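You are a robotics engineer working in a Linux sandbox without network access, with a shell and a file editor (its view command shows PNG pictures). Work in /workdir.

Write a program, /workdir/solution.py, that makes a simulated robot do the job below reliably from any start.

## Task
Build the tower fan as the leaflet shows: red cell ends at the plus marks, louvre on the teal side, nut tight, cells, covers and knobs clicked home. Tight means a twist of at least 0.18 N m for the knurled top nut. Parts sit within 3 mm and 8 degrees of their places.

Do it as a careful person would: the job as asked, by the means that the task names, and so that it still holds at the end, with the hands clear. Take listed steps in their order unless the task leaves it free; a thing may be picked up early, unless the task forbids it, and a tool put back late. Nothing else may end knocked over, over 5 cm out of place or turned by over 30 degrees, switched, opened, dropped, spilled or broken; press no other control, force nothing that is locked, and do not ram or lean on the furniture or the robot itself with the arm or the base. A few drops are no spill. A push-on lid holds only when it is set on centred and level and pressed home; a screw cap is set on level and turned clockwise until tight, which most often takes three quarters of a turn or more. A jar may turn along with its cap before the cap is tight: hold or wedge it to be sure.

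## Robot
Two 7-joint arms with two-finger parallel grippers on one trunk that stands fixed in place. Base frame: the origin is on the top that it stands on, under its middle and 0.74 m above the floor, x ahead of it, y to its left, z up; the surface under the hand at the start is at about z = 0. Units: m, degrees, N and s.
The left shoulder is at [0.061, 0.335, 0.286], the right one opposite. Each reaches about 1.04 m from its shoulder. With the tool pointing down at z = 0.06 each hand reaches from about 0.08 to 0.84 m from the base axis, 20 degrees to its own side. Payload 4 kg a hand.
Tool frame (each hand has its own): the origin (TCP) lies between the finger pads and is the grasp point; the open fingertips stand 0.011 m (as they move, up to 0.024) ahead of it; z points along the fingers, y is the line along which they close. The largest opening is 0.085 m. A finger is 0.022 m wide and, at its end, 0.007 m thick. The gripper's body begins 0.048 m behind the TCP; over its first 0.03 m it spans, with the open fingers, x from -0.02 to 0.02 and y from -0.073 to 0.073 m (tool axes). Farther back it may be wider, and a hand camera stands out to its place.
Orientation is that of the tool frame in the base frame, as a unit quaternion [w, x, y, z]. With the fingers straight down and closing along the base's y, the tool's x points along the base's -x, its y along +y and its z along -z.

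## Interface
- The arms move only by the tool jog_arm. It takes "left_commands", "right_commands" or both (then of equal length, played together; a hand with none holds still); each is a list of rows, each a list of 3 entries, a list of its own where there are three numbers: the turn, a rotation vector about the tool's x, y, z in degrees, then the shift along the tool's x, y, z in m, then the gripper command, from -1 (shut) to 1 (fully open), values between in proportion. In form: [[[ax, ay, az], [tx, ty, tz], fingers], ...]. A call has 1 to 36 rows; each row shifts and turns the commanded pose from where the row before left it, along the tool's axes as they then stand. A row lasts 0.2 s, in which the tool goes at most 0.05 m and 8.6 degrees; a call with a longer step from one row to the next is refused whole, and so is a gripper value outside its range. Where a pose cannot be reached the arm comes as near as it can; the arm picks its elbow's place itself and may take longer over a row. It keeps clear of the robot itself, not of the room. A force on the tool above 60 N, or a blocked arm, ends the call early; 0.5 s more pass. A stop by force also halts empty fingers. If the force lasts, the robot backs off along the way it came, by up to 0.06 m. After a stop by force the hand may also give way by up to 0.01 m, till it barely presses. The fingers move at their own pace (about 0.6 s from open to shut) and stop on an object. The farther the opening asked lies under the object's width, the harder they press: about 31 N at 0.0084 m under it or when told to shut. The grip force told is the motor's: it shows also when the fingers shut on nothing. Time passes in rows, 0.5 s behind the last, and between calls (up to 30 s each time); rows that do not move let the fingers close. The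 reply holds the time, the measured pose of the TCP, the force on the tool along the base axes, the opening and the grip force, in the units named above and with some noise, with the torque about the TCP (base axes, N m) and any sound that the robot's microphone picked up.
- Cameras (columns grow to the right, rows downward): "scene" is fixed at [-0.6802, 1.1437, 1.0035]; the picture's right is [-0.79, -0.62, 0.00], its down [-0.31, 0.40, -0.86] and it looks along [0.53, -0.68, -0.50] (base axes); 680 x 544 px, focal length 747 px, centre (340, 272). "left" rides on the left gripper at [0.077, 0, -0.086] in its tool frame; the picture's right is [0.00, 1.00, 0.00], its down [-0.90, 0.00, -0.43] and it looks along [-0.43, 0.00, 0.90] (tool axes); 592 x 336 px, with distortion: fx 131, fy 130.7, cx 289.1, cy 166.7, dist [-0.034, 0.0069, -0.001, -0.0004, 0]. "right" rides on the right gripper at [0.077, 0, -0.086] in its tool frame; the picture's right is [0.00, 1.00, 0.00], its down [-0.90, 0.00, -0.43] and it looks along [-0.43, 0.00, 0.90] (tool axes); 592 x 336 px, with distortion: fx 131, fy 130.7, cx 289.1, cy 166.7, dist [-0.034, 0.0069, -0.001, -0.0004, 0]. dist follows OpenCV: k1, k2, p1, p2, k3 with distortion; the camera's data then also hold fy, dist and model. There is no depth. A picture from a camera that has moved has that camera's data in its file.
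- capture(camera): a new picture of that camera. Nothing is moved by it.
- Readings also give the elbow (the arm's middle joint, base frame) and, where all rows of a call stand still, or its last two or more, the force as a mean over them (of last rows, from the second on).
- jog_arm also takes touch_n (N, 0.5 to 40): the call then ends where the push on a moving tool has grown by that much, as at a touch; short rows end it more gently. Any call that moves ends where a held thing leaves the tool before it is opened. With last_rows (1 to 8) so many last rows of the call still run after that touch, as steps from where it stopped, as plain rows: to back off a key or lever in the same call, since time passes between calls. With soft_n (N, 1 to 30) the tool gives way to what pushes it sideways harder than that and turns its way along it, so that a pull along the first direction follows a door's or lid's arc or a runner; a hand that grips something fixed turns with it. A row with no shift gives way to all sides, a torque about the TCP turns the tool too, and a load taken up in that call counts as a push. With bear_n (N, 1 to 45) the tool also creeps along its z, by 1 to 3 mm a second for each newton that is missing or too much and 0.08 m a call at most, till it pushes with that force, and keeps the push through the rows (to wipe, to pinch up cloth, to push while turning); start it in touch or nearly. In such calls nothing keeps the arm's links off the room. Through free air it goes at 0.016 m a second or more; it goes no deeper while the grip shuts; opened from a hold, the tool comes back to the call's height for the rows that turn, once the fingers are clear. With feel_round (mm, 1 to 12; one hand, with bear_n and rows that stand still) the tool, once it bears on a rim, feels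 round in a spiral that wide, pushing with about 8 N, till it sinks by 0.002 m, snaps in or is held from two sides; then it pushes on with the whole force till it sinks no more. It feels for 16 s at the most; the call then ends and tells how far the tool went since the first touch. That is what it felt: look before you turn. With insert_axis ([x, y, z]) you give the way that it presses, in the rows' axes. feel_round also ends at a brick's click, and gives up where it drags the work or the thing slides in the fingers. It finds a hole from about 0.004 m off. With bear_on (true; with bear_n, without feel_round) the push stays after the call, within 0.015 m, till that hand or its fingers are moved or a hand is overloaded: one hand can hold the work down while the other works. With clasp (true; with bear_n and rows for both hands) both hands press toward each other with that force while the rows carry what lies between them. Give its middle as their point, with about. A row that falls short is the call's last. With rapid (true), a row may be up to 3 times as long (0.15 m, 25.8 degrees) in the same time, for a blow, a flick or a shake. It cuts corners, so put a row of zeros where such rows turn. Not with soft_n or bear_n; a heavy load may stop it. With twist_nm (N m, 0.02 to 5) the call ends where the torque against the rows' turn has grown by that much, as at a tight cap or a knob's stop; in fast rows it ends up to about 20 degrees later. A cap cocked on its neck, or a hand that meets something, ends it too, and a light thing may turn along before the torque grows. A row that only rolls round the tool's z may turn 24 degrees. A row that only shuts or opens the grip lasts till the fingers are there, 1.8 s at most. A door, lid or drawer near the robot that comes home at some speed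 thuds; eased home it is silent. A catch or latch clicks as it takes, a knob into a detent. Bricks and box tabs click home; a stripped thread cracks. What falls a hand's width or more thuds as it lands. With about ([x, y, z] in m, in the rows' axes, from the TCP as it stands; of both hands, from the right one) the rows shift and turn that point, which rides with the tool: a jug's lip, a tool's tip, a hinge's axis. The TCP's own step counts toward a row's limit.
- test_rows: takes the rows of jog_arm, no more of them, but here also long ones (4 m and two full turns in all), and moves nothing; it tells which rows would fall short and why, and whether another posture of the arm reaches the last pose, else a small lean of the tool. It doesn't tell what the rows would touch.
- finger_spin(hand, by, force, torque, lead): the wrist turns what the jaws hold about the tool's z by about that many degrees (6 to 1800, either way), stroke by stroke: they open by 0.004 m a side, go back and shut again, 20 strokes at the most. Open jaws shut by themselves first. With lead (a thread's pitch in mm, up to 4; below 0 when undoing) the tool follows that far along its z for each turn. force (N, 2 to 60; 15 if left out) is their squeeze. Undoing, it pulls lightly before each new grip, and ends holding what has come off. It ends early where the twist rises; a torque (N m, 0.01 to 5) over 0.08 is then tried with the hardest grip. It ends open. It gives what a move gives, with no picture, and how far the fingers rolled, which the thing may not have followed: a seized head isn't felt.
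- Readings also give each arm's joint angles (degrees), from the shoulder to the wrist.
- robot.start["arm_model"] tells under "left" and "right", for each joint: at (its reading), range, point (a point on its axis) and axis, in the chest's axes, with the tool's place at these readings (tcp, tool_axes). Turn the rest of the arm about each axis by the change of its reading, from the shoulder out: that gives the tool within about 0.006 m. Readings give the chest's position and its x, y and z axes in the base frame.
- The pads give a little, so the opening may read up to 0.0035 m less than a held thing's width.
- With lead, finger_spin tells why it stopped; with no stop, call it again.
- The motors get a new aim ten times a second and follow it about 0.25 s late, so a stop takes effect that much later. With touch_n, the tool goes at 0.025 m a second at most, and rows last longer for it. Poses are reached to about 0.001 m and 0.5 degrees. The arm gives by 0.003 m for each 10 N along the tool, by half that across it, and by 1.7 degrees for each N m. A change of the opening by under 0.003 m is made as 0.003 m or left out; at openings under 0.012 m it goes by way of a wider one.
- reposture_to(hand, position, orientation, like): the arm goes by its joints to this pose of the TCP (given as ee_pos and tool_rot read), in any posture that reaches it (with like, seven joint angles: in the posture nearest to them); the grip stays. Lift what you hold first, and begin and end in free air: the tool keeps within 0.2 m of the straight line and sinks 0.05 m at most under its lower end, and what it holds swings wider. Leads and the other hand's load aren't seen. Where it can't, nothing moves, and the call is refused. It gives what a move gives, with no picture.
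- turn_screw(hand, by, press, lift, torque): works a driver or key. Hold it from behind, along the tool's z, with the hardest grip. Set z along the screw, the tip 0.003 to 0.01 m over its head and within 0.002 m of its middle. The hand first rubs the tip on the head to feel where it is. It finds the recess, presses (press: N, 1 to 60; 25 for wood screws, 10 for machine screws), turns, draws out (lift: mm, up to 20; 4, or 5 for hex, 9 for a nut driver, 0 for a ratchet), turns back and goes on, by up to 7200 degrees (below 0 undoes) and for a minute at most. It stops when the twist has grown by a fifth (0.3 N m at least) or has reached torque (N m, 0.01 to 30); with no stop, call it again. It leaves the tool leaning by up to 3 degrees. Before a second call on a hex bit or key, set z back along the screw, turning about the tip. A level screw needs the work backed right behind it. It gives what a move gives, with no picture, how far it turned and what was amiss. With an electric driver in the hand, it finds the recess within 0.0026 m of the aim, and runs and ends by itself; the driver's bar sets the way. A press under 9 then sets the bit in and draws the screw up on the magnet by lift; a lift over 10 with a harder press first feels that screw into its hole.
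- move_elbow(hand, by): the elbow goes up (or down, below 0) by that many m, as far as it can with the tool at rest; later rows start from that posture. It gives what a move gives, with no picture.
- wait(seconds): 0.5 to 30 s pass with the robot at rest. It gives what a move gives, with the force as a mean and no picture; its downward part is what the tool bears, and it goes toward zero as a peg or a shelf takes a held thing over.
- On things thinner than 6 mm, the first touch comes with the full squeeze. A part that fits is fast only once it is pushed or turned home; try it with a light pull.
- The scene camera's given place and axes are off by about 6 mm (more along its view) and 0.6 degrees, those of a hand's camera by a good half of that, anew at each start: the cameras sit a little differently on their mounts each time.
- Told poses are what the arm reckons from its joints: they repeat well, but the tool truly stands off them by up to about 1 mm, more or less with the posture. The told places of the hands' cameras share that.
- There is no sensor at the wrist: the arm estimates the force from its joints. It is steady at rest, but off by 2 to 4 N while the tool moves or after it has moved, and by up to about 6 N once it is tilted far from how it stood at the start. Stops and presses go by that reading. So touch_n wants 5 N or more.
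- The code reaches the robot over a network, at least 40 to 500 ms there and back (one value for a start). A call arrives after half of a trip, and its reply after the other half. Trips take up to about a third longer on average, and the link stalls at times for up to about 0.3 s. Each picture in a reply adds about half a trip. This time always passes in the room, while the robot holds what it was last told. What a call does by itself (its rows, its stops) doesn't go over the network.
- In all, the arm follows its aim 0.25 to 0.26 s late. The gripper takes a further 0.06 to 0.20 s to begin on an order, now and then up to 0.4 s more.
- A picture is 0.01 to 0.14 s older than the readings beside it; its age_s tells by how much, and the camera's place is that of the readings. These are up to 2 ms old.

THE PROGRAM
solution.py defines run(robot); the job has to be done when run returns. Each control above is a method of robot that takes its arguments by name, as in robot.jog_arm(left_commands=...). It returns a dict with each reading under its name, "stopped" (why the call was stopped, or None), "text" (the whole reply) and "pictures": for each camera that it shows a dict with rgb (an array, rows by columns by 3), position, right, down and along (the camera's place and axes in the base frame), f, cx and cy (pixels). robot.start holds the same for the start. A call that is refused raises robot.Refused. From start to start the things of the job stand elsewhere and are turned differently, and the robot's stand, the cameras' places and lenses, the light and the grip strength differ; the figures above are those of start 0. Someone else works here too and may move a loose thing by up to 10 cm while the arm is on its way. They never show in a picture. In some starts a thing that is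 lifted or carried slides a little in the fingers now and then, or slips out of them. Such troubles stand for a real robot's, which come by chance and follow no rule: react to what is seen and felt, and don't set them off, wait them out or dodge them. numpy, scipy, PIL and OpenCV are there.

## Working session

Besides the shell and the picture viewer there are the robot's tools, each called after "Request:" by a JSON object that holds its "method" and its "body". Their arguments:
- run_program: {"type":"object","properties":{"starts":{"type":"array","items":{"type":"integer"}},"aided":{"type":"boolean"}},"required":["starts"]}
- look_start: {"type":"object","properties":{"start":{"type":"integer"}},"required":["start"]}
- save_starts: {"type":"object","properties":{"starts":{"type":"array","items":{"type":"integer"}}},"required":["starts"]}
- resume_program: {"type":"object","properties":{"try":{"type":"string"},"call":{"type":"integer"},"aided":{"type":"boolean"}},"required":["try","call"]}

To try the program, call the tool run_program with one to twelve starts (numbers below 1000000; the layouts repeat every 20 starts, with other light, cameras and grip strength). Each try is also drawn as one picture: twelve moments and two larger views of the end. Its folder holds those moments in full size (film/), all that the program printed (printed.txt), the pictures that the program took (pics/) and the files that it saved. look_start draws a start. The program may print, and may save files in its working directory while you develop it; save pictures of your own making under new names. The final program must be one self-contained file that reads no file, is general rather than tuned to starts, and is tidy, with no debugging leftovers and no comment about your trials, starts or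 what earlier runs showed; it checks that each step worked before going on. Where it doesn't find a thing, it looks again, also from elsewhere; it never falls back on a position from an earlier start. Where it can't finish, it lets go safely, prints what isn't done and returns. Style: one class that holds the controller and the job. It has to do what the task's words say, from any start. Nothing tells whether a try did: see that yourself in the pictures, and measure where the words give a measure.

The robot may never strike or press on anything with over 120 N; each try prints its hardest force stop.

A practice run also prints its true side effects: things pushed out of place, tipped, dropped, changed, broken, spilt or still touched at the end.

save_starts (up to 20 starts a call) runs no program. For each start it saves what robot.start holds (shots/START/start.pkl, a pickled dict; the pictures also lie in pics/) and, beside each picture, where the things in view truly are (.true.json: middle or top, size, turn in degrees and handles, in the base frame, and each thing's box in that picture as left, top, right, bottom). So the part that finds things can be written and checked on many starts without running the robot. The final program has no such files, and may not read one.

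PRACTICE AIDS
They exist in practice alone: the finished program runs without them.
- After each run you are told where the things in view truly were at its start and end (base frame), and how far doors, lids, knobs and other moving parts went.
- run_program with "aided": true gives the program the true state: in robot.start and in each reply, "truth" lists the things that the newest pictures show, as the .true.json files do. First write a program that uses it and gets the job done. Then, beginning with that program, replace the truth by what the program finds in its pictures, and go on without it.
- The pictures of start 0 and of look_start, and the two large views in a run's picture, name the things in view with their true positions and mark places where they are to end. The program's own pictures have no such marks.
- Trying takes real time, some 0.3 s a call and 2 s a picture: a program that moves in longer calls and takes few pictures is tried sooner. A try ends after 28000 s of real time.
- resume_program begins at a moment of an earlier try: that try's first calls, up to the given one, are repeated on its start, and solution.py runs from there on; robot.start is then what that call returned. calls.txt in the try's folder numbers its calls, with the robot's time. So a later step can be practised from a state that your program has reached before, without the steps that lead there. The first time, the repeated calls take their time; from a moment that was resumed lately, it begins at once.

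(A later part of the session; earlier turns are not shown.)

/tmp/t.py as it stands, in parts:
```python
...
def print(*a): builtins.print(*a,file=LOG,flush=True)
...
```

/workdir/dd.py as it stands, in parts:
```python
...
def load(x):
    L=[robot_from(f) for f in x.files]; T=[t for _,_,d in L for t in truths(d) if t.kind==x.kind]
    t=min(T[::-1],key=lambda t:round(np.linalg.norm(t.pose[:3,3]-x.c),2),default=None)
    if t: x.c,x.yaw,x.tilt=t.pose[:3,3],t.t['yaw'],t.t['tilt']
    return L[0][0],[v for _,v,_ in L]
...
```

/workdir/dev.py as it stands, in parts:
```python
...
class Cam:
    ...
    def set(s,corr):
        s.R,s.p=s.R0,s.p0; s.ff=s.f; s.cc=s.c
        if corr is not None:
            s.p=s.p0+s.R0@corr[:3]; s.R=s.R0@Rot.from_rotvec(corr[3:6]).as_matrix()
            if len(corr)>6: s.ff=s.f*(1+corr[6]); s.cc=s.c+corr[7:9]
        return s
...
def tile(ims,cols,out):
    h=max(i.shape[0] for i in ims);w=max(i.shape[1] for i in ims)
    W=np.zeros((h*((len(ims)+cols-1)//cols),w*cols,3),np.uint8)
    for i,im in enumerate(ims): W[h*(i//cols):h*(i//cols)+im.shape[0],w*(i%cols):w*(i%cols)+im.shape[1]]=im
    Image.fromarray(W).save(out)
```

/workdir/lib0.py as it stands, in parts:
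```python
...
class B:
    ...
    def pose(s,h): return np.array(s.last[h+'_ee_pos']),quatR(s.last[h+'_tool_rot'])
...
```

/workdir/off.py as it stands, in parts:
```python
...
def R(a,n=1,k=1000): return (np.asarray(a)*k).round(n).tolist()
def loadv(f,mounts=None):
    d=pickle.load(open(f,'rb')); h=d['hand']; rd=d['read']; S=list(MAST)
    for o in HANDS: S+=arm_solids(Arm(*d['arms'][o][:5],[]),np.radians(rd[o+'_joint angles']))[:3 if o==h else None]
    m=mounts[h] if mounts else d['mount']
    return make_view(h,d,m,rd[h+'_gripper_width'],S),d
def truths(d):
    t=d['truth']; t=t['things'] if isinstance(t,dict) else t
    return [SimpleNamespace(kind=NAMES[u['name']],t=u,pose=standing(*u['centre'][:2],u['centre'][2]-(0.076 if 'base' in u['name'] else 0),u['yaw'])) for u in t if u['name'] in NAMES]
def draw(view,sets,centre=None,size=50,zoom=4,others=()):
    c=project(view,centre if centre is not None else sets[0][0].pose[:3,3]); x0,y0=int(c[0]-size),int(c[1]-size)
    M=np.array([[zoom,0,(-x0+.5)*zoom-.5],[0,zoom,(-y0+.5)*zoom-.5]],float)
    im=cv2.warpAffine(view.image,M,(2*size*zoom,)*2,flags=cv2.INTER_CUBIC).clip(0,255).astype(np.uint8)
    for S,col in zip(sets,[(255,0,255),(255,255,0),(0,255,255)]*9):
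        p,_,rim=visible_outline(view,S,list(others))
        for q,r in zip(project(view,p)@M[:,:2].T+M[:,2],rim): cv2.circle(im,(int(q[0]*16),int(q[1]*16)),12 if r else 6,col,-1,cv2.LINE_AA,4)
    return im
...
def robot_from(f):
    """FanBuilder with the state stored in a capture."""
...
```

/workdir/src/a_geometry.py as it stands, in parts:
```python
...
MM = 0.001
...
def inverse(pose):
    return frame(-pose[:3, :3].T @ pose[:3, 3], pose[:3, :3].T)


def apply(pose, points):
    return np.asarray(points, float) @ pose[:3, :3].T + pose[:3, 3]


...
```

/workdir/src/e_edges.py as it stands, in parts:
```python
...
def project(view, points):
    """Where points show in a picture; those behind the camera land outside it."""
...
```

```bash
cd /workdir && export OMP_NUM_THREADS=1 OPENBLAS_NUM_THREADS=1 && cat > lv.py <<'E'
exec(open('/workdir/off.py').read())
ims=[]
for f in sorted(glob.glob('runs/032_start1*/cap_*_take_louvre.pkl'))[:6]+sorted(glob.glob('runs/032_start1*/cap_*_press_louvre.pkl'))[:6]:
    s,v,d=robot_from(f)
    t=[t for t in s.things if t.kind=='louvre'][0]
    ims.append(draw(v,[],t.pose[:3,3]+[0,0,.03],50,4))
tile(ims,4,'v/a.png')
E
python lv.py
```

```text
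(no output)
```

View /workdir/v/a.png

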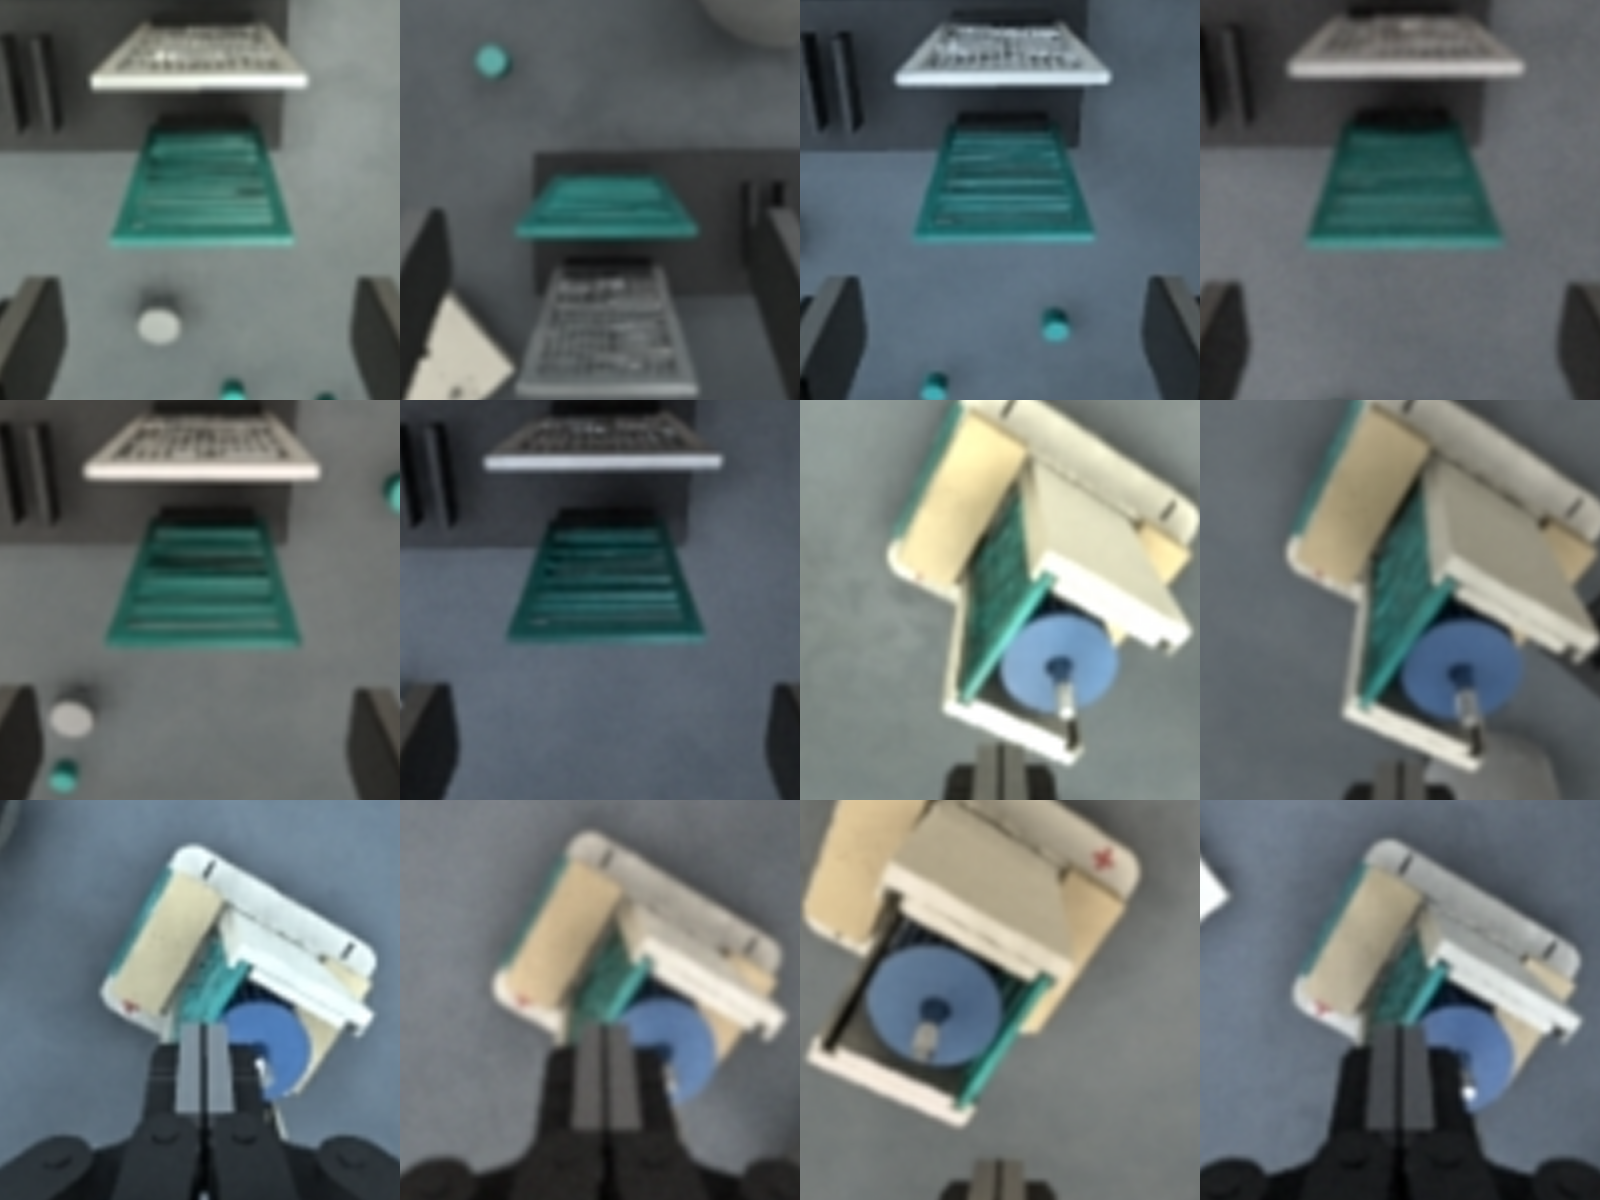

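```bash
cd /workdir && export OMP_NUM_THREADS=1 OPENBLAS_NUM_THREADS=1 && cat > lv.py <<'E'
exec(open('/workdir/off.py').read())
C=[]
for f in sorted(glob.glob('runs/03[12]_start1*/cap_*.pkl')):
    d=pickle.load(open(f,'rb'))
    if 'hand' not in d or 'truth' not in d: continue
    t=[t for t in truths(d) if t.kind=='louvre']
    if not t or t[0].t['tilt']>5: continue
    p=t[0].pose; c=apply(inverse(p),d['position']); r=np.linalg.norm(c)
    C.append((r/ (abs(c[1])/r)**.5,c[1]>0,f,p,c))
C.sort(key=lambda c:c[0]); ims=[]
for side in (0,1):
    for k,_,f,p,c in [c for c in C if c[1]==side][:8]:
        v,d=loadv(f); print(f,R(c,0))
        X,Z=np.meshgrid(np.linspace(-33,33,198),np.linspace(65,-65,390))
        P=apply(p,np.stack([X,0*X,Z],-1).reshape(-1,3)*MM); q=project(v,P).reshape(390,198,2).astype(np.float32)
        ims.append(cv2.remap(v.image.astype(np.float32),q[...,0],q[...,1],cv2.INTER_CUBIC).clip(0,255).astype(np.uint8))
tile(ims,8,'v/a.png')
E
python lv.py
python - <<'E'
import json,glob
for s in range(20):
    T={}
    for f in glob.glob(f'/workdir/shots/{s}/pics/*.true.json'):
        for t in json.load(open(f))['things']: T.setdefault(t['name'],set()).add(t['yaw'])
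    print(s,{k:T.get(k) for k in ('slotted block','slatted louvre','intake mesh','grooved side','tower base')})
E
```

```text
runs/031_start163/cap_0414_take_plate.pkl [-58.0, -99.0, 64.0]
runs/032_start183/cap_0418_take_plate.pkl [-58.0, -103.0, 64.0]
runs/031_start166/cap_0479_close.pkl [64.0, -131.0, 71.0]
runs/031_start170/cap_0431_take_nut.pkl [25.0, -174.0, 47.0]
runs/031_start166/cap_0487_close.pkl [-53.0, -150.0, 72.0]
runs/032_start176/cap_0633_close.pkl [125.0, -104.0, 42.0]
runs/031_start162/cap_0417_take_plate.pkl [58.0, -164.0, 97.0]
runs/032_start182/cap_0418_take_plate.pkl [63.0, -163.0, 96.0]
runs/032_start176/cap_0787_close.pkl [-41.0, 64.0, 42.0]
runs/032_start176/cap_0475_after_nut.pkl [4.0, 112.0, 66.0]
runs/031_start165/cap_0526_close.pkl [81.0, 89.0, 43.0]
runs/032_start176/cap_0795_close.pkl [80.0, 95.0, 44.0]
runs/031_start168/cap_0483_after_nut.pkl [73.0, 82.0, 67.0]
runs/031_start168/cap_0490_take_nut.pkl [35.0, 104.0, 93.0]
runs/031_start165/cap_0623_close.pkl [71.0, 137.0, 43.0]
runs/032_start176/cap_0686_close.pkl [-104.0, 89.0, 44.0]
0 {'slotted block': None, 'slatted louvre': {-107.0}, 'intake mesh': {-107.0}, 'grooved side': {73.0, -107.0}, 'tower base': {-6.0}}
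1 {'slotted block': None, 'slatted louvre': {-103.0}, 'intake mesh': {-103.0}, 'grooved side': {-103.0, 77.0}, 'tower base': {-153.0}}
2 {'slotted block': None, 'slatted louvre': {-76.0}, 'intake mesh': {-76.0}, 'grooved side': {104.0, -76.0}, 'tower base': {-179.0}}
3 {'slotted block': None, 'slatted louvre': {-72.0}, 'intake mesh': {-72.0}, 'grooved side': {-72.0, 108.0}, 'tower base': {179.0}}
4 {'slotted block': None, 'slatted louvre': {-61.0}, 'intake mesh': {-61.0}, 'grooved side': {-61.0, 119.0}, 'tower base': {169.0}}
5 {'slotted block': None, 'slatted louvre': {-94.0}, 'intake mesh': {-94.0}, 'grooved side': {-94.0, 86.0}, 'tower base': {119.0}}
6 {'slotted block': None, 'slatted louvre': {-70.0}, 'intake mesh': {-70.0}, 'grooved side': {-70.0, 110.0}, 'tower base': {-140.0}}
7 {'slotted block': None, 'slatted louvre': {-87.0}, 'intake mesh': {-87.0}, 'grooved side': {-87.0, 93.0}, 'tower base': {18.0}}
8 {'slotted block': None, 'slatted louvre': {-96.0}, 'intake mesh': {-96.0}, 'grooved side': {-96.0, 84.0}, 'tower base': {-162.0}}
9 {'slotted block': None, 'slatted louvre': {-117.0}, 'intake mesh': {-117.0}, 'grooved side': {-117.0, 63.0}, 'tower base': {67.0}}
10 {'slotted block': None, 'slatted louvre': {-63.0}, 'intake mesh': {-63.0}, 'grooved side': {-63.0, 117.0}, 'tower base': {-28.0}}
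11 {'slotted block': None, 'slatted louvre': {-99.0}, 'intake mesh': {-99.0}, 'grooved side': {81.0, -99.0}, 'tower base': {-9.0}}
12 {'slotted block': None, 'slatted louvre': {-88.0}, 'intake mesh': {-88.0}, 'grooved side': {-88.0, 92.0}, 'tower base': {118.0}}
13 {'slotted block': None, 'slatted louvre': {-89.0}, 'intake mesh': {-89.0}, 'grooved side': {91.0, -89.0}, 'tower base': {101.0}}
14 {'slotted block': None, 'slatted louvre': {-105.0}, 'intake mesh': {-105.0}, 'grooved side': {75.0, -105.0}, 'tower base': {175.0}}
15 {'slotted block': None, 'slatted louvre': {-60.0}, 'intake mesh': {-60.0}, 'grooved side': {120.0, -60.0}, 'tower base': {-96.0}}
16 {'slotted block': None, 'slatted louvre': {-112.0}, 'intake mesh': {-112.0}, 'grooved side': {-112.0, 68.0}, 'tower base': {86.0}}
17 {'slotted block': None, 'slatted louvre': {-95.0}, 'intake mesh': {-95.0}, 'grooved side': {-95.0, 85.0}, 'tower base': {-17.0}}
18 {'slotted block': None, 'slatted louvre': {-93.0}, 'intake mesh': {-93.0}, 'grooved side': {-93.0, 87.0}, 'tower base': {73.0}}
19 {'slotted block': None, 'slatted louvre': {-78.0}, 'intake mesh': {-78.0}, 'grooved side': {-78.0, 102.0}, 'tower base': {-1.0}}
```

View /workdir/v/a.png

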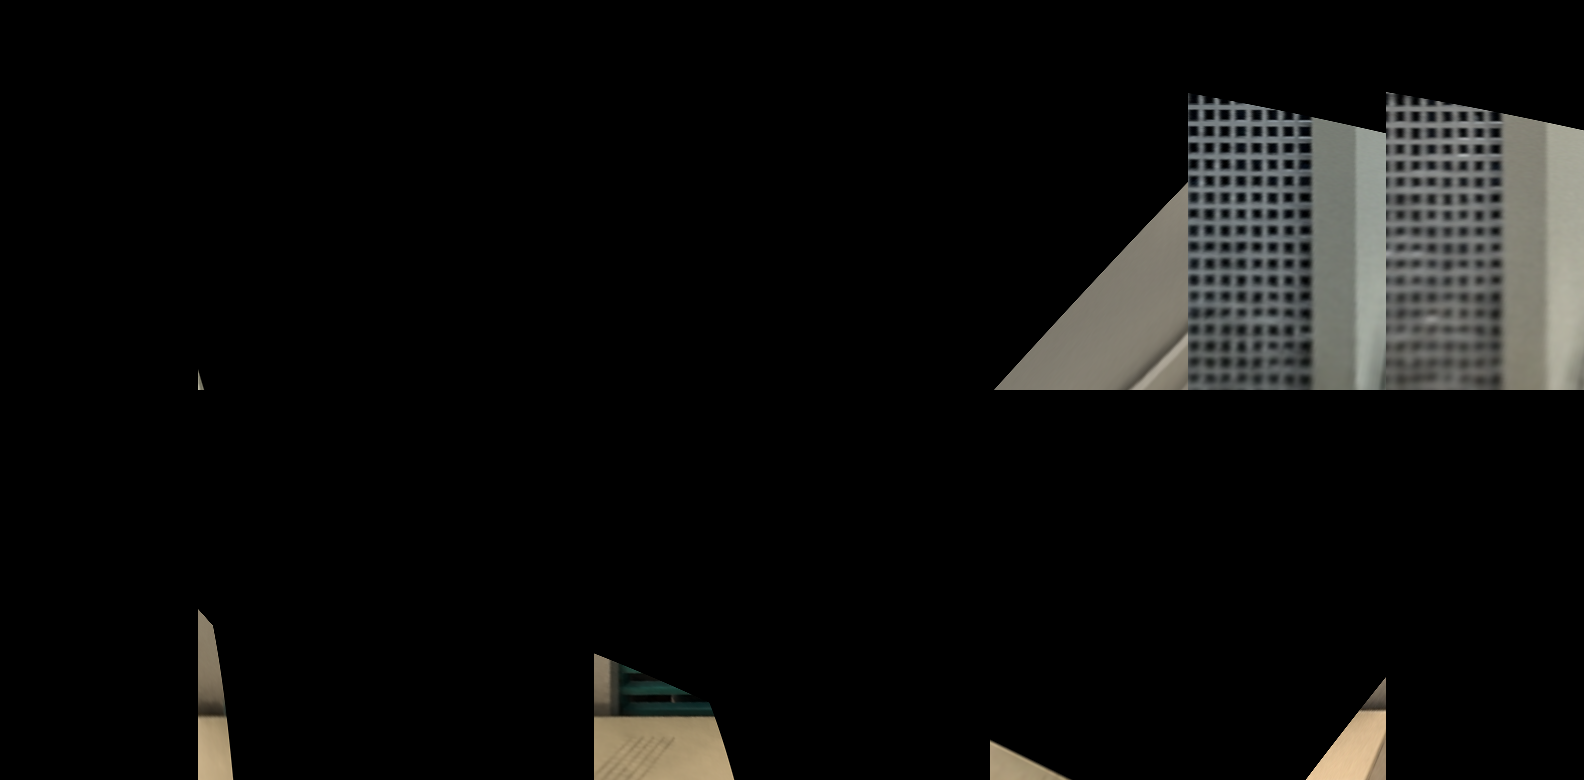

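```bash
cd /workdir && export OMP_NUM_THREADS=1 OPENBLAS_NUM_THREADS=1 && cat > lv.py <<'E'
exec(open('/workdir/off.py').read())
C=[]
for f in sorted(glob.glob('runs/0[23]*_start1*/cap_*.pkl')):
    d=pickle.load(open(f,'rb'))
    if 'hand' not in d or 'truth' not in d: continue
    t=[t for t in truths(d) if t.kind=='louvre']
    if not t or t[0].t['tilt']>5: continue
    p=t[0].pose; c=apply(inverse(p),d['position']); r=np.linalg.norm(c)
    if (p[:3,3]-d['position'])@np.array(d['along'])<.6*r: continue
    C.append((r/ (abs(c[1])/r),c[1]>0,f,p,c))
C.sort(key=lambda c:c[0]); ims=[]
for side in (0,1):
    n=0
    for k,_,f,p,c in [c for c in C if c[1]==side]:
        v,d=loadv(f)
        X,Z=np.meshgrid(np.linspace(-33,33,198),np.linspace(65,-65,390))
        P=apply(p,np.stack([X,0*X,Z],-1).reshape(-1,3)*MM); q=project(v,P).reshape(390,198,2).astype(np.float32)
        im=cv2.remap(v.image.astype(np.float32),q[...,0],q[...,1],cv2.INTER_CUBIC)
        if (im[...,1]>1.5*im[...,0]+5).mean()<.35: continue
        print(f,R(c,0))
        ims.append((im*1.5).clip(0,255).astype(np.uint8)); n+=1
        if n==8: break
tile(ims,8,'v/a.png')
E
python lv.py
```

```text
runs/023_start131/cap_0649_close.pkl [-39.0, -123.0, 128.0]
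runs/023_start131/cap_0568_close.pkl [-43.0, -125.0, 128.0]
runs/023_start131/cap_0484_close.pkl [-44.0, -124.0, 128.0]
runs/023_start131/cap_0898_close.pkl [-59.0, -123.0, 128.0]
runs/023_start131/cap_0728_close.pkl [-70.0, -119.0, 128.0]
runs/023_start131/cap_1227_close.pkl [-74.0, -116.0, 129.0]
runs/023_start131/cap_0976_close.pkl [-75.0, -114.0, 128.0]
runs/023_start131/cap_0733_close.pkl [102.0, -158.0, 114.0]
runs/023_start131/cap_1072_close.pkl [17.0, 81.0, 114.0]
runs/023_start131/cap_1157_close.pkl [22.0, 80.0, 114.0]
runs/028_start157/cap_0170_close.pkl [36.0, 70.0, 110.0]
runs/032_start176/cap_0808_take_knob.pkl [-92.0, 194.0, 70.0]
runs/023_start134/cap_0368_put_louvre.pkl [1.0, 94.0, 127.0]
runs/032_start181/cap_0340_put_louvre.pkl [2.0, 98.0, 128.0]
runs/027_start141/cap_0437_put_louvre.pkl [-0.0, 96.0, 128.0]
runs/023_start134/cap_0365_put_louvre.pkl [1.0, 94.0, 127.0]
```

View /workdir/v/a.png

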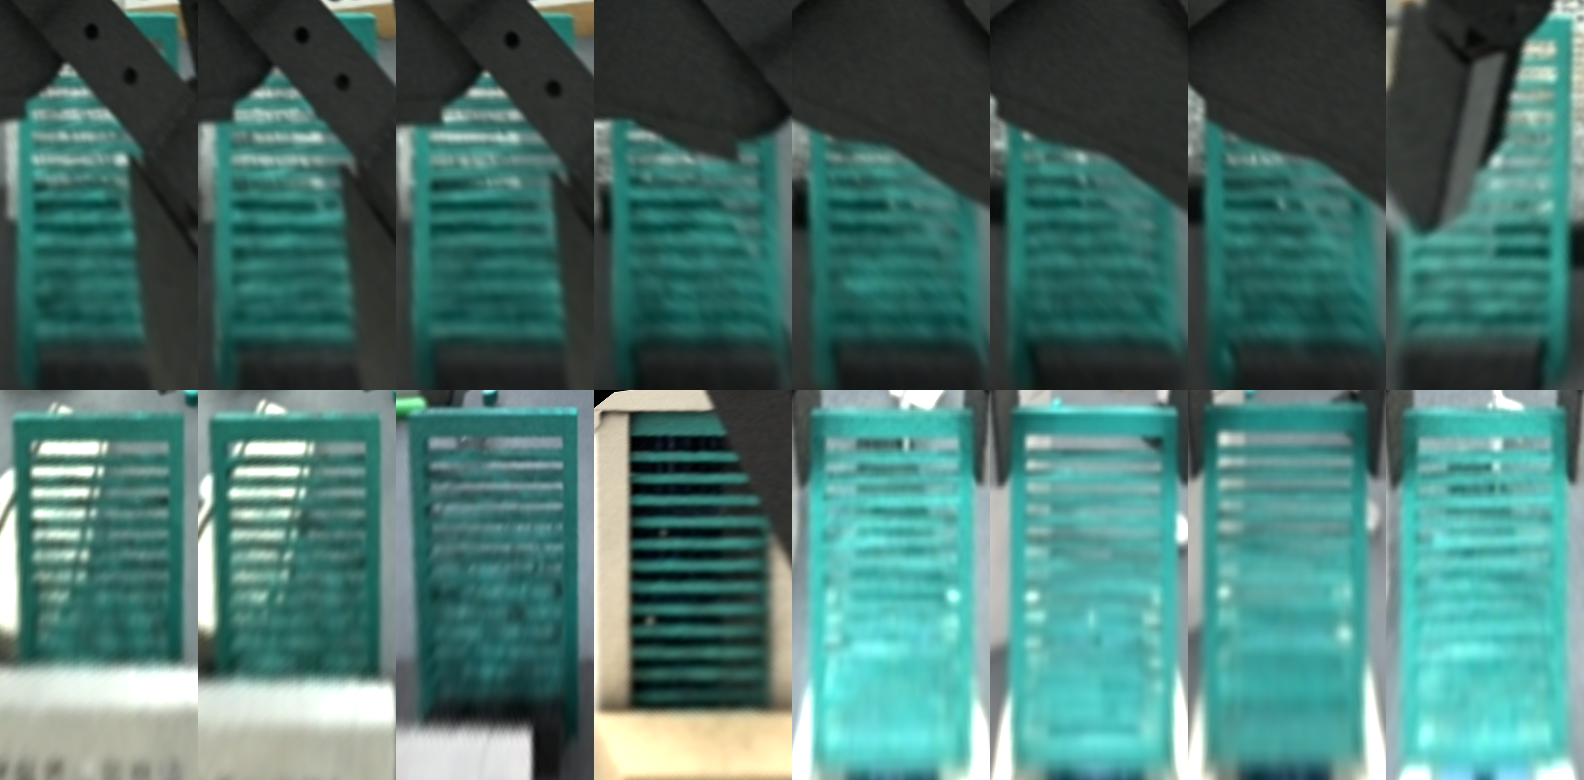

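```bash
cd /workdir && cat lg.sh chk.sh; ./chk.sh 032; grep -n "" runs/032_start176/printed.txt | tail -150 | cut -c1-170
```

```text
#!/bin/bash
# lg.sh RUN from to n width
sed -n "/$2/,/$3/p" runs/$1/log.txt | grep -v "things\|RECOVER\|was dropped" | sed 's/tilt/t/; s/| nominal.*//; s/jog_arm//; s/\.0\b//g; s/, / /g; s/err /e/; s/stopped in row.*as much as was.*/TOUCH/; s/the [a-z]* tool went since the first touch/went/; s/[{}]//g'"; s/'//g" | grep -v "${6:-zzzz}" | cut -c1-${5:-140} | head -${4:-30}
#!/bin/bash
for d in runs/$1*; do echo "${d: -3} snaps $(grep -c 'snap' $d/log.txt) pops $(grep -c 'pop' $d/log.txt) tight $(grep finger_spin $d/log.txt | tail -2 | grep -c "0.25.*rose to the torque") $(grep -E "^[a-zA-Z]|LOST|Error" $d/log.txt | grep -v "^==\|has left the" | sed -E 's/ jog_arm.*//' | cut -c1-70 | tr '\n' ';')"; done
173 snaps 6 pops 0 tight 2 END 564 1306.0;
174 snaps 6 pops 0 tight 2 END 606 1395.3;
175 snaps 6 pops 0 tight 2   LOST 105;END 627 1387.3;
176 snaps 6 pops 0 tight 2   LOST 562;second knob: the left arm finds no free way;second knob: there is no way to put the knob down;second knob: there is no way to put the knob down;END 838 1849.1;
177 snaps 6 pops 0 tight 2 END 549 1355.7;
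178 snaps 6 pops 0 tight 2 second cover: the right arm finds no free way;  LOST 292;second side: the left hand was stopped: stopped in row 2 (left hand): ;END 707 1566.9;
179 snaps 6 pops 0 tight 2 END 563 1237.5;
180 snaps 6 pops 0 tight 2 END 580 1379.9;
181 snaps 6 pops 0 tight 2   LOST 400;END 635 1483.7;
182 snaps 6 pops 0 tight 2 END 575 1463.8;
183 snaps 6 pops 0 tight 2 END 576 1285.8;
184 snaps 6 pops 0 tight 2 END 565 1324.5;
```

```bash
cd /workdir && cat src/k_motion.py src/l_sight.py
```

```text
# ---------------------------------------------------------------- the controller and the job

# Places for the left hand to look from (x, y, yaw, pitch); the right hand's are their mirror images.
LOOKOUTS = [(0.28, 0.10, 0, 10), (0.13, 0.12, 0, -15), (0.29, 0.42, 0, 10), (0.12, 0.57, 60, 0)]
MORE_LOOKOUTS = [(-0.05, 0.55, 130, 0), (-0.03, 0.18, 200, 0), (0.25, 0.25, 0, 0)]
SEARCH_ORDER = ("cover", "plate", "cell", "drum", "motor", "knob", "side", "louvre", "mesh", "nut")
PLAIN, SURE, DOUBTFUL = 0.6, 0.45, 0.3  # scores of sightings
# How far a part may be off in the fingers (tool axes, mm and degrees): off the table, out of the rack, after slides.
SQUARE_HOLD, LEANING_HOLD = (0.8, 0.4, 0.7, 0.4, 0.4, 0.4), (0.8, 0.4, 0.7, 0.5, 1.5, 0.5)
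SLID_HOLDS = (2.5, 0.5, 2.5, 0.5, 3, 0.5), (5, 0.5, 5, 0.5, 12, 0.5)
# The same for a part that is to be taken up (the room's axes).
RACKED_SPREAD, ASKEW_SPREAD = (0.5, 0.5, 0.3, 0.3, 0.3, 0.5), (1, 1, 0.1, 0.1, 0.1, 1)
AMPLE, CRAMPED = 2.0, 3.5  # costs of the ways to a part's seat
GIVE = 0.55 * MM  # how far a press is aimed past its spot, for each newton
NUDGE, OPEN_MIDDLE = 0.05, (0.27, 0)  # the stroke that pushes a part, and where both hands reach best
PECKS = (0, 2, -2, 3.5, -3.5)  # mm along the base at which a part is tried in its guides
NUT_TORQUE_LIGHT, NUT_TORQUE_NEEDED, NUT_TORQUE = 0.07, 0.2, 0.25


class Setback(Exception):
    """A move or a step did not work out; it may be tried anew."""


class Refusal(Setback):
    """The robot would not make a move."""


class Thing:
    """A thing in the room. One that sits in the rack or on the base has that as its host, and a seat there.

    A part that has been put in its place also has its step.
    """

    def __init__(self, kind, pose, host=None, seat=None):
        self.kind, self.pose, self.host, self.seat, self.step = kind, pose, host, seat, None

    @property
    def askew(self):
        """Whether it is a loose part that does not simply stand on the table."""
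        height = self.pose[2, 3] - resting(KINDS[self.kind], UP)[2, 3]
        return self.kind in SEARCH_ORDER and not self.host and (tilt_of(self.pose) > 3 or abs(height) > 2 * MM)


class FanBuilder:
    def __init__(self, robot):
        self.robot, self.state = robot, robot.start
        chest = np.array(robot.start["chest position"])
        self.arms = {hand: arm_from_model(robot.start["arm_model"][hand], chest) for hand in HANDS}
        self.bias = {hand: np.zeros(3) for hand in HANDS}
        self.aim = {hand: self.tool(hand) for hand in HANDS}
        self.jaws = {hand: WIDEST for hand in HANDS}
        self.mounts = {hand: np.zeros(6) for hand in HANDS}
        self.rng = np.random.default_rng(0)
        self.things, self.base, self.held, self.last_seen = [], None, None, {}
        self.roomy = None
        self.clicked, self.jammed, self.pecks = False, False, None
        self.room, self.walls_seen, self.surveyed = list(UNSEEN_ROOM), False, False
        self.rests = {hand: self.rest_posture(hand) for hand in HANDS}

    # ------------------------------------------------------------ readings and simple moves

    def order(self, control, **arguments):
        try:
            self.state = getattr(self.robot, control)(**arguments)
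        except self.robot.Refused as refusal:
            raise Refusal(f"{control} was refused: {refusal}")
        for sound in re.findall(r"\b(snap|click|pop)\b", self.state["text"]):
            self.clicked = sound != "pop"
        hold = self.held
        if hold and not self.jaws[hold.hand] and (
                "left the tool" in (self.state["stopped"] or "") or self.opening(hold.hand) < hold.width - 6 * MM):
            hold.part.pose = self.load_pose()
            self.held, self.aim[hold.hand] = None, self.tool(hold.hand)
            raise self.lost(hold.part, "has left the fingers")
        return self.state

    def forget(self, part):
        """Forgets a part, but for where it was last."""
        if part.kind in SEARCH_ORDER:
            self.things.remove(part)
            self.last_seen[part.kind] = part.pose[:3, 3]

    def lost(self, part, how):
        """Forgets a part, and gives the setback that tells why."""
        self.forget(part)
        return Setback(f"the {part.kind} {how}")

    def joints(self, hand):
        return np.radians(self.state[hand + "_joint angles"])

    def told(self, hand):
        w, x, y, z = self.state[hand + "_tool_rot"]
        return frame(self.state[hand + "_ee_pos"], Rotation.from_quat([x, y, z, w]).as_matrix())

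    def tool(self, hand):
        """The tool's pose as the hand's camera would have it."""
        return shifted(self.told(hand), self.bias[hand])

    def opening(self, hand):
        return self.state[hand + "_gripper_width"]

    def force(self, hand):
        return np.array(self.state[hand + "_contact_force"])

    def jog(self, hand, *poses, pace=0.035, rest=0, **options):
        """Straight moves through the poses, `pace` m a row, then `rest` still rows. True unless it was stopped."""
        fingers = float(2 * self.jaws[hand] / WIDEST - 1)
        track = [self.aim[hand]]
        for pose in poses:
            start, (length, angle) = track[-1], gap(track[-1], pose)
            count = int(max(length / pace, angle / 8.4)) + 1
            track += [blend(start, pose, (k + 1) / count) for k in range(count)]
        track += track[-1:] * rest
        steps = [inverse(a) @ b for a, b in zip(track, track[1:])]
        rows = [[np.degrees(rotation_vector(s[:3, :3])).tolist(), s[:3, 3].tolist(), fingers] for s in steps]
        for first in range(0, len(rows), 36):
            if self.order("jog_arm", **{hand + "_commands": rows[first:first + 36]}, **options)["stopped"]:
                self.aim[hand] = self.tool(hand)
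                return False
        self.aim[hand] = self.tool(hand) if "bear_n" in options or "soft_n" in options else track[-1]
        return True

    def move(self, hand, *poses, **options):
        """A jog that has to arrive."""
        if not self.jog(hand, *poses, **options):
            raise Setback(f"the {hand} hand was stopped: {self.state['stopped']}")
        length, angle = gap(self.tool(hand), self.aim[hand])
        if length > 8 * MM or angle > 3:
            raise Setback(f"the {hand} hand fell short")

    def set_jaws(self, hand, opening):
        self.jaws[hand] = float(np.clip(opening, 0, WIDEST))
        self.jog(hand, rest=2)

    # ------------------------------------------------------------ travel

    def obstacles(self, hand, *ignored, at_rest=False):
        """What an arm must keep clear of, with the other arm where it is or at rest."""
        other = HANDS[1 - HANDS.index(hand)]
        solids = self.room + MAST + [column(self.arms[hand])]
        solids += arm_solids(self.arms[other], self.rests[other] if at_rest else self.joints(other))
        return solids + self.others(*ignored)

    def fixtures(self):
        """What stands fixed on the table."""
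        return MAST + [column(arm) for arm in self.arms.values()] + (self.room[1:] if self.walls_seen else [])

    def others(self, *ignored):
        """The solids of all things but those named and the one in hand."""
        ignored += (self.held.part, *self.riders(self.held.part)) if self.held else ()
        return [solid for thing in self.things if thing not in ignored for solid in bulk(thing)]

    def beads(self, hand):
        beads = hand_beads(self.opening(hand))
        if self.held and self.held.hand == hand:
            beads = np.vstack([beads_in(posed(self.held.in_hand, self.shape_of(self.held.part).solids)), beads])
        return beads

    def travel(self, hand, joints, more_obstacles=()):
        """Takes the arm to a posture through free air, by another route if the robot refuses one."""
        arm, solids, beads = self.arms[hand], self.obstacles(hand) + list(more_obstacles), self.beads(hand)
        for attempt in range(6):
            if self.stands_at(hand, joints):
                return
            route = find_route(arm, self.joints(hand), joints, solids, beads, self.rng, direct=not attempt)
            if route is None:
                continue
            with suppress(Refusal):
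                for posture, start in zip(route, [self.joints(hand)] + route):
                    track = tool_track(arm, start, posture)
                    if can_trace(arm, self.joints(hand), track, posture, solids):
                        self.jog(hand, *track, pace=0.049)
                    else:
                        self.swing(hand, start)
                    self.swing(hand, posture)
                return
        arm.shunned.append(joints)
        raise Refusal(f"the {hand} arm finds no free way")

    def stands_at(self, hand, joints):
        both = np.array([joints, self.joints(hand)])
        points, _, rotation = forward(self.arms[hand], both)
        length, angle = gap(*tool_poses(points, rotation))
        return (length < 4 * MM and angle < 2 and np.linalg.norm(points[0, 3] - points[1, 3]) < 0.05
                and np.abs(both[0] - both[1]).max() < 0.6)

    def swing(self, hand, joints):
        """Goes by the joints to a posture."""
        if self.stands_at(hand, joints):
            return
        pose = tool_pose(self.arms[hand], joints)
        x, y, z, w = Rotation.from_matrix(pose[:3, :3]).as_quat()
        self.order("reposture_to", hand=hand, position=pose[:3, 3].tolist(), orientation=[w, x, y, z],
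                   like=np.degrees(joints).tolist())
        self.aim[hand] = self.tool(hand)
        if self.state["stopped"]:
            raise Setback(f"the {hand} arm was stopped: {self.state['stopped']}")

    def rest_posture(self, hand):
        side = 1 if hand == "left" else -1
        pose = frame((0.33, 0.5 * side, 0.4), pointing_down(30 * side))
        joints = postures(self.arms[hand], pose[None], (0,))[1]
        return joints[np.argmax(joints[:, 5])]

    def make_way_for(self, hand):
        other = HANDS[1 - HANDS.index(hand)]
        self.travel(other, self.rests[other])

    # ------------------------------------------------------------ looking

    def look(self, hand):
        """A picture from a hand's camera; its data also tell where the tool stands."""
        picture = self.robot.capture(camera=hand)["pictures"][hand]
        solids = MAST + [solid for side in HANDS
                         for solid in arm_solids(self.arms[side], self.joints(side))[:3 if side == hand else None]]
        if self.held:
            solids = posed(self.load_pose(), KINDS[self.held.part.kind].solids) + solids
        view = make_view(hand, picture, self.mounts[hand], self.opening(hand), solids)
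        self.aim[hand] = view.told @ inverse(CAMERA)
        self.bias[hand] = self.aim[hand][:3, 3] - self.told(hand)[:3, 3]
        return view

    def free_way(self, hand, paths, costs):
        return best_way(self.arms[hand], paths, self.beads(hand), self.obstacles(hand), self.joints(hand), costs)

    def survey(self):
        """Pictures of the whole table from both hands; after the first time, from more and from other places."""
        views, afresh, self.surveyed = [], self.surveyed, True
        for hand, side in zip(HANDS, (1, -1)):
            self.make_way_for(hand)
            for x, y, yaw, pitch in LOOKOUTS + (MORE_LOOKOUTS if afresh else []):
                x, y, yaw = np.array([x, side * y, side * yaw]) + afresh * self.rng.normal(0, (0.025, 0.04, 15))
                paths = np.array([[frame((x, y, z), pointing_down(yaw, pitch))] for z in (0.28, 0.34)])
                way = self.free_way(hand, paths, (0, 1))
                with suppress(Refusal):
                    if way:
                        self.travel(hand, way.joints)
                        self.jog(hand, rest=1)
                        views.append(self.look(hand))
        return views

    def riders(self, host):
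        return [thing for thing in self.things if thing.host is host]

    def shape_of(self, thing):
        riders = self.riders(thing)
        return carrying(thing.kind, [(rider.kind, rider.seat) for rider in riders]) if riders else KINDS[thing.kind]

    def note(self, thing, pose):
        """Takes note of where a thing is, and with it what it carries."""
        thing.pose = pose
        for rider in self.riders(thing):
            rider.pose = pose @ rider.seat

    def sightings(self, views, shape, rest, area, others):
        """A few sightings in an area of a shape that rests in the given way."""
        poses = likely_poses(views, shape, rest, area, others + self.fixtures(), 5)
        return [sighting(views, shape, pose, others) for pose in poses]

    def search(self, *arguments):
        """The best of those sightings."""
        return max(self.sightings(*arguments), key=score_of, default=UNSEEN)

    def spot(self, thing, views, reach):
        """Looks for a thing where it was and, unless it seems to be there, within `reach`. Whether it was found."""
        shape, others = self.shape_of(thing), self.others(thing, *self.riders(thing))
        seen = sighting(views, shape, thing.pose, others)
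        if seen.support > 0.55 or seen.score > SURE:
            seen, reach = seen._replace(score=max(seen.score, SURE)), min(reach, 0.03)
        rest = shifted(thing.pose, -thing.pose[:3, 3] * (1, 1, 0))
        rest = frame(rotation=spin(EZ, -yaw_of(rest))) @ rest
        area = np.clip(thing.pose[:2, 3:] + (-reach, reach), *np.array(WORKTOP).T[..., None])
        elsewhere = self.search(views, shape, rest, area, others)
        seen = elsewhere if elsewhere.score > seen.score + 0.05 else seen
        if seen.score > DOUBTFUL:
            self.note(thing, seen.pose)
        return seen.score > DOUBTFUL

    def find_fixtures(self, views):
        """Finds the base, the rack with its panels, and the cartons."""
        for kind, content in (("base", []), ("rack", RACKED)):
            host = next((thing for thing in self.things if thing.kind == kind), None)
            if host:
                self.spot(host, views, 1.5)
                continue
            seen = self.search(views, carrying(kind, content), np.eye(4), WORKTOP, self.others())
            if seen.score < DOUBTFUL and seen.support < 0.5:
                raise Setback(f"the {kind} is not to be seen")
            host = Thing(kind, seen.pose)
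            self.things += [host] + [Thing(name, host.pose @ seat, host, seat) for name, seat in content]
            self.base = self.base or host
        if not self.walls_seen:
            self.room = [TABLE] + front_wall(views, self.others())

    def missing(self, kind):
        return sum(step.kind == kind for step in STEPS) - sum(thing.kind == kind for thing in self.things)

    def find_parts(self, views):
        """Finds the loose parts, as they stand upright on the table."""
        for needed in (SURE, DOUBTFUL):
            for kind in SEARCH_ORDER:
                while self.missing(kind) and kind not in dict(RACKED):
                    seen = self.search(views, KINDS[kind], resting(KINDS[kind], UP), WORKTOP, self.others())
                    if seen.score < needed and seen.support < PLAIN:
                        break
                    self.things.append(Thing(kind, seen.pose))
            if not self.walls_seen:
                self.room, self.walls_seen = [TABLE] + front_wall(views, self.others()), True

    def circle_base(self, hand):
        """Pictures of the base from four sides."""
        self.make_way_for(hand)
        offsets = [np.zeros(3)] + [spin(EZ, yaw) @ EX * radius for radius in (0.04, 0.08) for yaw in range(0, 360, 45)]
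        paths = [[frame(self.base.pose[:3, 3] + offset + 0.195 * EZ, pointing_down(yaw + 40 * k)) for k in range(7)]
                 for offset in offsets for yaw in range(0, 360, 45)]
        way, views = self.free_way(hand, paths, np.repeat(20 * np.linalg.norm(offsets, axis=1), 8)), []
        if way:
            self.travel(hand, way.joints)
            for pose in way.poses[::2]:
                self.move(hand, pose, rest=2)
                views.append(self.look(hand))
        return views

    def get_bearings(self):
        """Finds out how the cameras sit on the hands, and where everything is."""
        views = self.survey()
        self.find_fixtures(views)
        for hand in reversed(HANDS):
            views += self.circle_base(hand)
            own = nearest_views([view for view in views if view.hand == hand], self.base.pose, 7)
            if len(own) < 2:
                raise Setback(f"the {hand} camera does not show the base")
            others = self.others(self.base) + posed(self.base.pose, KINDS["base"].extras)
            mount, pose, support = fit_mount(own, KINDS["base"].solids, self.base.pose, others)
            if support < 0.4:
                raise Setback("the base does not show alike in all pictures")
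            self.mounts[hand] = mount
            self.note(self.base, pose)
        views = [view._replace(pose=twisted(view.told, self.mounts[view.hand])) for view in views]
        self.find_fixtures(views)
        self.find_parts(views)
        self.find_lost_parts(views)

    def look_again(self):
        """Checks on everything on the table, and looks for what has got lost."""
        views = self.survey()
        self.find_fixtures(views)
        for part in [thing for thing in self.things if thing.kind in SEARCH_ORDER and not thing.host]:
            if part.askew or not self.spot(part, views, 0.02):
                self.forget(part)
        self.find_lost_parts(views)

    def find_lost_parts(self, views):
        """Looks from near by for each missing part, at the likeliest places first."""
        for name in [name for name in SEARCH_ORDER for _ in range(self.missing(name))]:
            best = UNSEEN
            for place in self.likely_places(name, views):
                seen = self.inspect(name, place)
                if seen.score > DOUBTFUL and np.linalg.norm(seen.pose[:3, 3] - place) > 0.06:
                    seen = self.inspect(name, seen.pose[:3, 3])
                best = max(best, seen, key=score_of)
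                if best.score > PLAIN:
                    break
            if best.score > DOUBTFUL:
                self.things.append(Thing(name, best.pose))
                self.seat_if_in_place(self.things[-1])

    def likely_places(self, name, views):
        """Where to look for a missing part: where it seems to lie, where it was last, on the base and in the rack."""
        kind, others = KINDS[name], self.others()
        found = [seen for rest in kind.rests
                 for seen in self.sightings(views, kind, resting(kind, rest), WORKTOP, others)]
        found.sort(key=score_of, reverse=True)
        clues = [self.last_seen[name]] if name in self.last_seen else []
        clues += [thing.pose[:3, 3] for thing in self.things if thing.kind not in SEARCH_ORDER]
        places, height = [], min(step.seat[2, 3] for step in STEPS if step.kind == name and not self.seated(step))
        for place in ([seen.pose[:3, 3] for seen in found if seen.score > SURE] + clues
                      + [seen.pose[:3, 3] for seen in found]):
            if all(np.linalg.norm((place - other)[:2]) > 0.05 for other in places):
                is_taken = any(distance(solid, place * (1, 1, 0)) < 0.01 for solid in others)
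                places.append(np.r_[place[:2], max(height, 0.07) if is_taken else 0.01])
        return places[:6]

    def inspect(self, name, place):
        """The best sighting of a part round a place, in pictures from near by."""
        views = self.close_views(place, 2 * np.linalg.norm(KINDS[name].solids[0].half))
        if len(views) < 2:
            return UNSEEN
        seats = [raised(self.base.pose @ step.seat, height) for step in STEPS
                 if step.kind == name and not self.seated(step) for height in (0, 0.7 * step.slack)]
        return find_stray(views, name, place, seats, self.things, self.room[1:])

    def seat_if_in_place(self, part):
        """Takes note of it if a part has fallen into its place."""
        for step in STEPS:
            if step.kind == part.kind and not self.seated(step):
                for turn in KINDS[part.kind].turns:
                    off = inverse(self.base.pose @ step.seat) @ part.pose @ turn
                    if (np.abs(off[:3, 3]) < (3 * MM, 3 * MM, step.slack)).all() and gap(off, np.eye(4))[1] < 9:
                        return self.seat(part, step.seat, step)

    def close_views(self, place, size):
        """Slanting pictures from all round a place, where there may be a thing of some size."""
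        views, unknown = [], tube(place * (1, 1, 0), place + EZ * size / 2, size / 2)
        self.rise()
        for azimuth in np.arange(0, 360, 72) + self.rng.uniform(0, 72):
            options = list(itertools.product((0.15, 0.19, 0.24, 0.3), (45, 60, 75), (0, 20, -20)))
            paths = [[looking_at(place, reach, azimuth + aside, elevation)] for reach, elevation, aside in options]
            costs = [15 * reach + elevation / 30 + abs(aside) / 40 for reach, elevation, aside in options]
            ways = {hand: best_way(self.arms[hand], paths, hand_beads(WIDEST),
                                   self.obstacles(hand, at_rest=True) + [unknown], self.joints(hand), costs)
                    for hand in HANDS}
            for hand in sorted(filter(ways.get, HANDS), key=lambda side: ways[side].cost)[:1]:
                with suppress(Refusal):
                    self.make_way_for(hand)
                    self.set_jaws(hand, WIDEST)
                    self.travel(hand, ways[hand].joints, [unknown])
                    self.jog(hand, rest=1)
                    views.append(self.look(hand))
        self.rise()
        return views

    def check_hold(self, view):
        """Sees how the part sits in the fingers; it may have slid. Whether it is about where it was."""
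        hold, kind = self.held, KINDS[self.held.part.kind]
        tool, view = view.told @ inverse(CAMERA), view._replace(solids=view.solids[len(kind.solids):])
        before, others = hold.in_hand, self.others() + posed(tool @ hold.in_hand, kind.extras)
        best = fit_shape([view], kind.solids, tool @ hold.grasped, hold.spread, others, tool)
        for spread, good_enough in zip(SLID_HOLDS, (1, 0.6)):
            if best.support < good_enough:
                fit = fit_shape([view], kind.solids, tool @ before, spread, others, tool, 3)
                if fit.evidence > best.evidence + 0.1 and is_between_pads(kind, inverse(tool) @ fit.pose, hold.width):
                    best = fit
        if best.support < 0.27:
            raise Setback(f"the {hold.part.kind} does not sit right in the fingers")
        hold.in_hand = inverse(tool) @ best.pose
        return gap(before, hold.in_hand)[1] < 6

    def check_host(self, host, view):
        """Sees where the base or the rack stands. Whether that is about where it was."""
        before, others = host.pose, self.others(host, *self.riders(host))
        level = standing(*before[:2, 3], 0, yaw_of(before))
        fit = fit_shape([view], self.shape_of(host).solids, level, (2, 2, 0.6, 0, 0, 1.5),
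                        others + posed(level, KINDS[host.kind].extras))
        if fit.support > 0.4:
            self.note(host, fit.pose)
        elif not self.spot(host, [view], 0.13):
            raise Setback(f"the {host.kind} is not where it was")
        length, angle = gap(before, host.pose)
        return length < 8 * MM and angle < 8

    def aim_at(self, part, view):
        """Finds a part under the hand."""
        if part.host:
            self.check_host(part.host, view)
        if part.step:
            if part.kind != "side" or shows_at(view, KINDS[part.kind].solids, part.pose, self.others(part)):
                return
        elif part.host or part.askew:
            spread = RACKED_SPREAD if part.host and part.host is not self.base else ASKEW_SPREAD
            fit = fit_shape([view], KINDS[part.kind].solids, part.pose, spread, self.others(part))
            if fit.support > (0.2 if part.askew else DOUBTFUL):
                part.pose = fit.pose
                return
        elif self.spot(part, [view], 0.13):
            return
        raise self.lost(part, "is not where it was")
```

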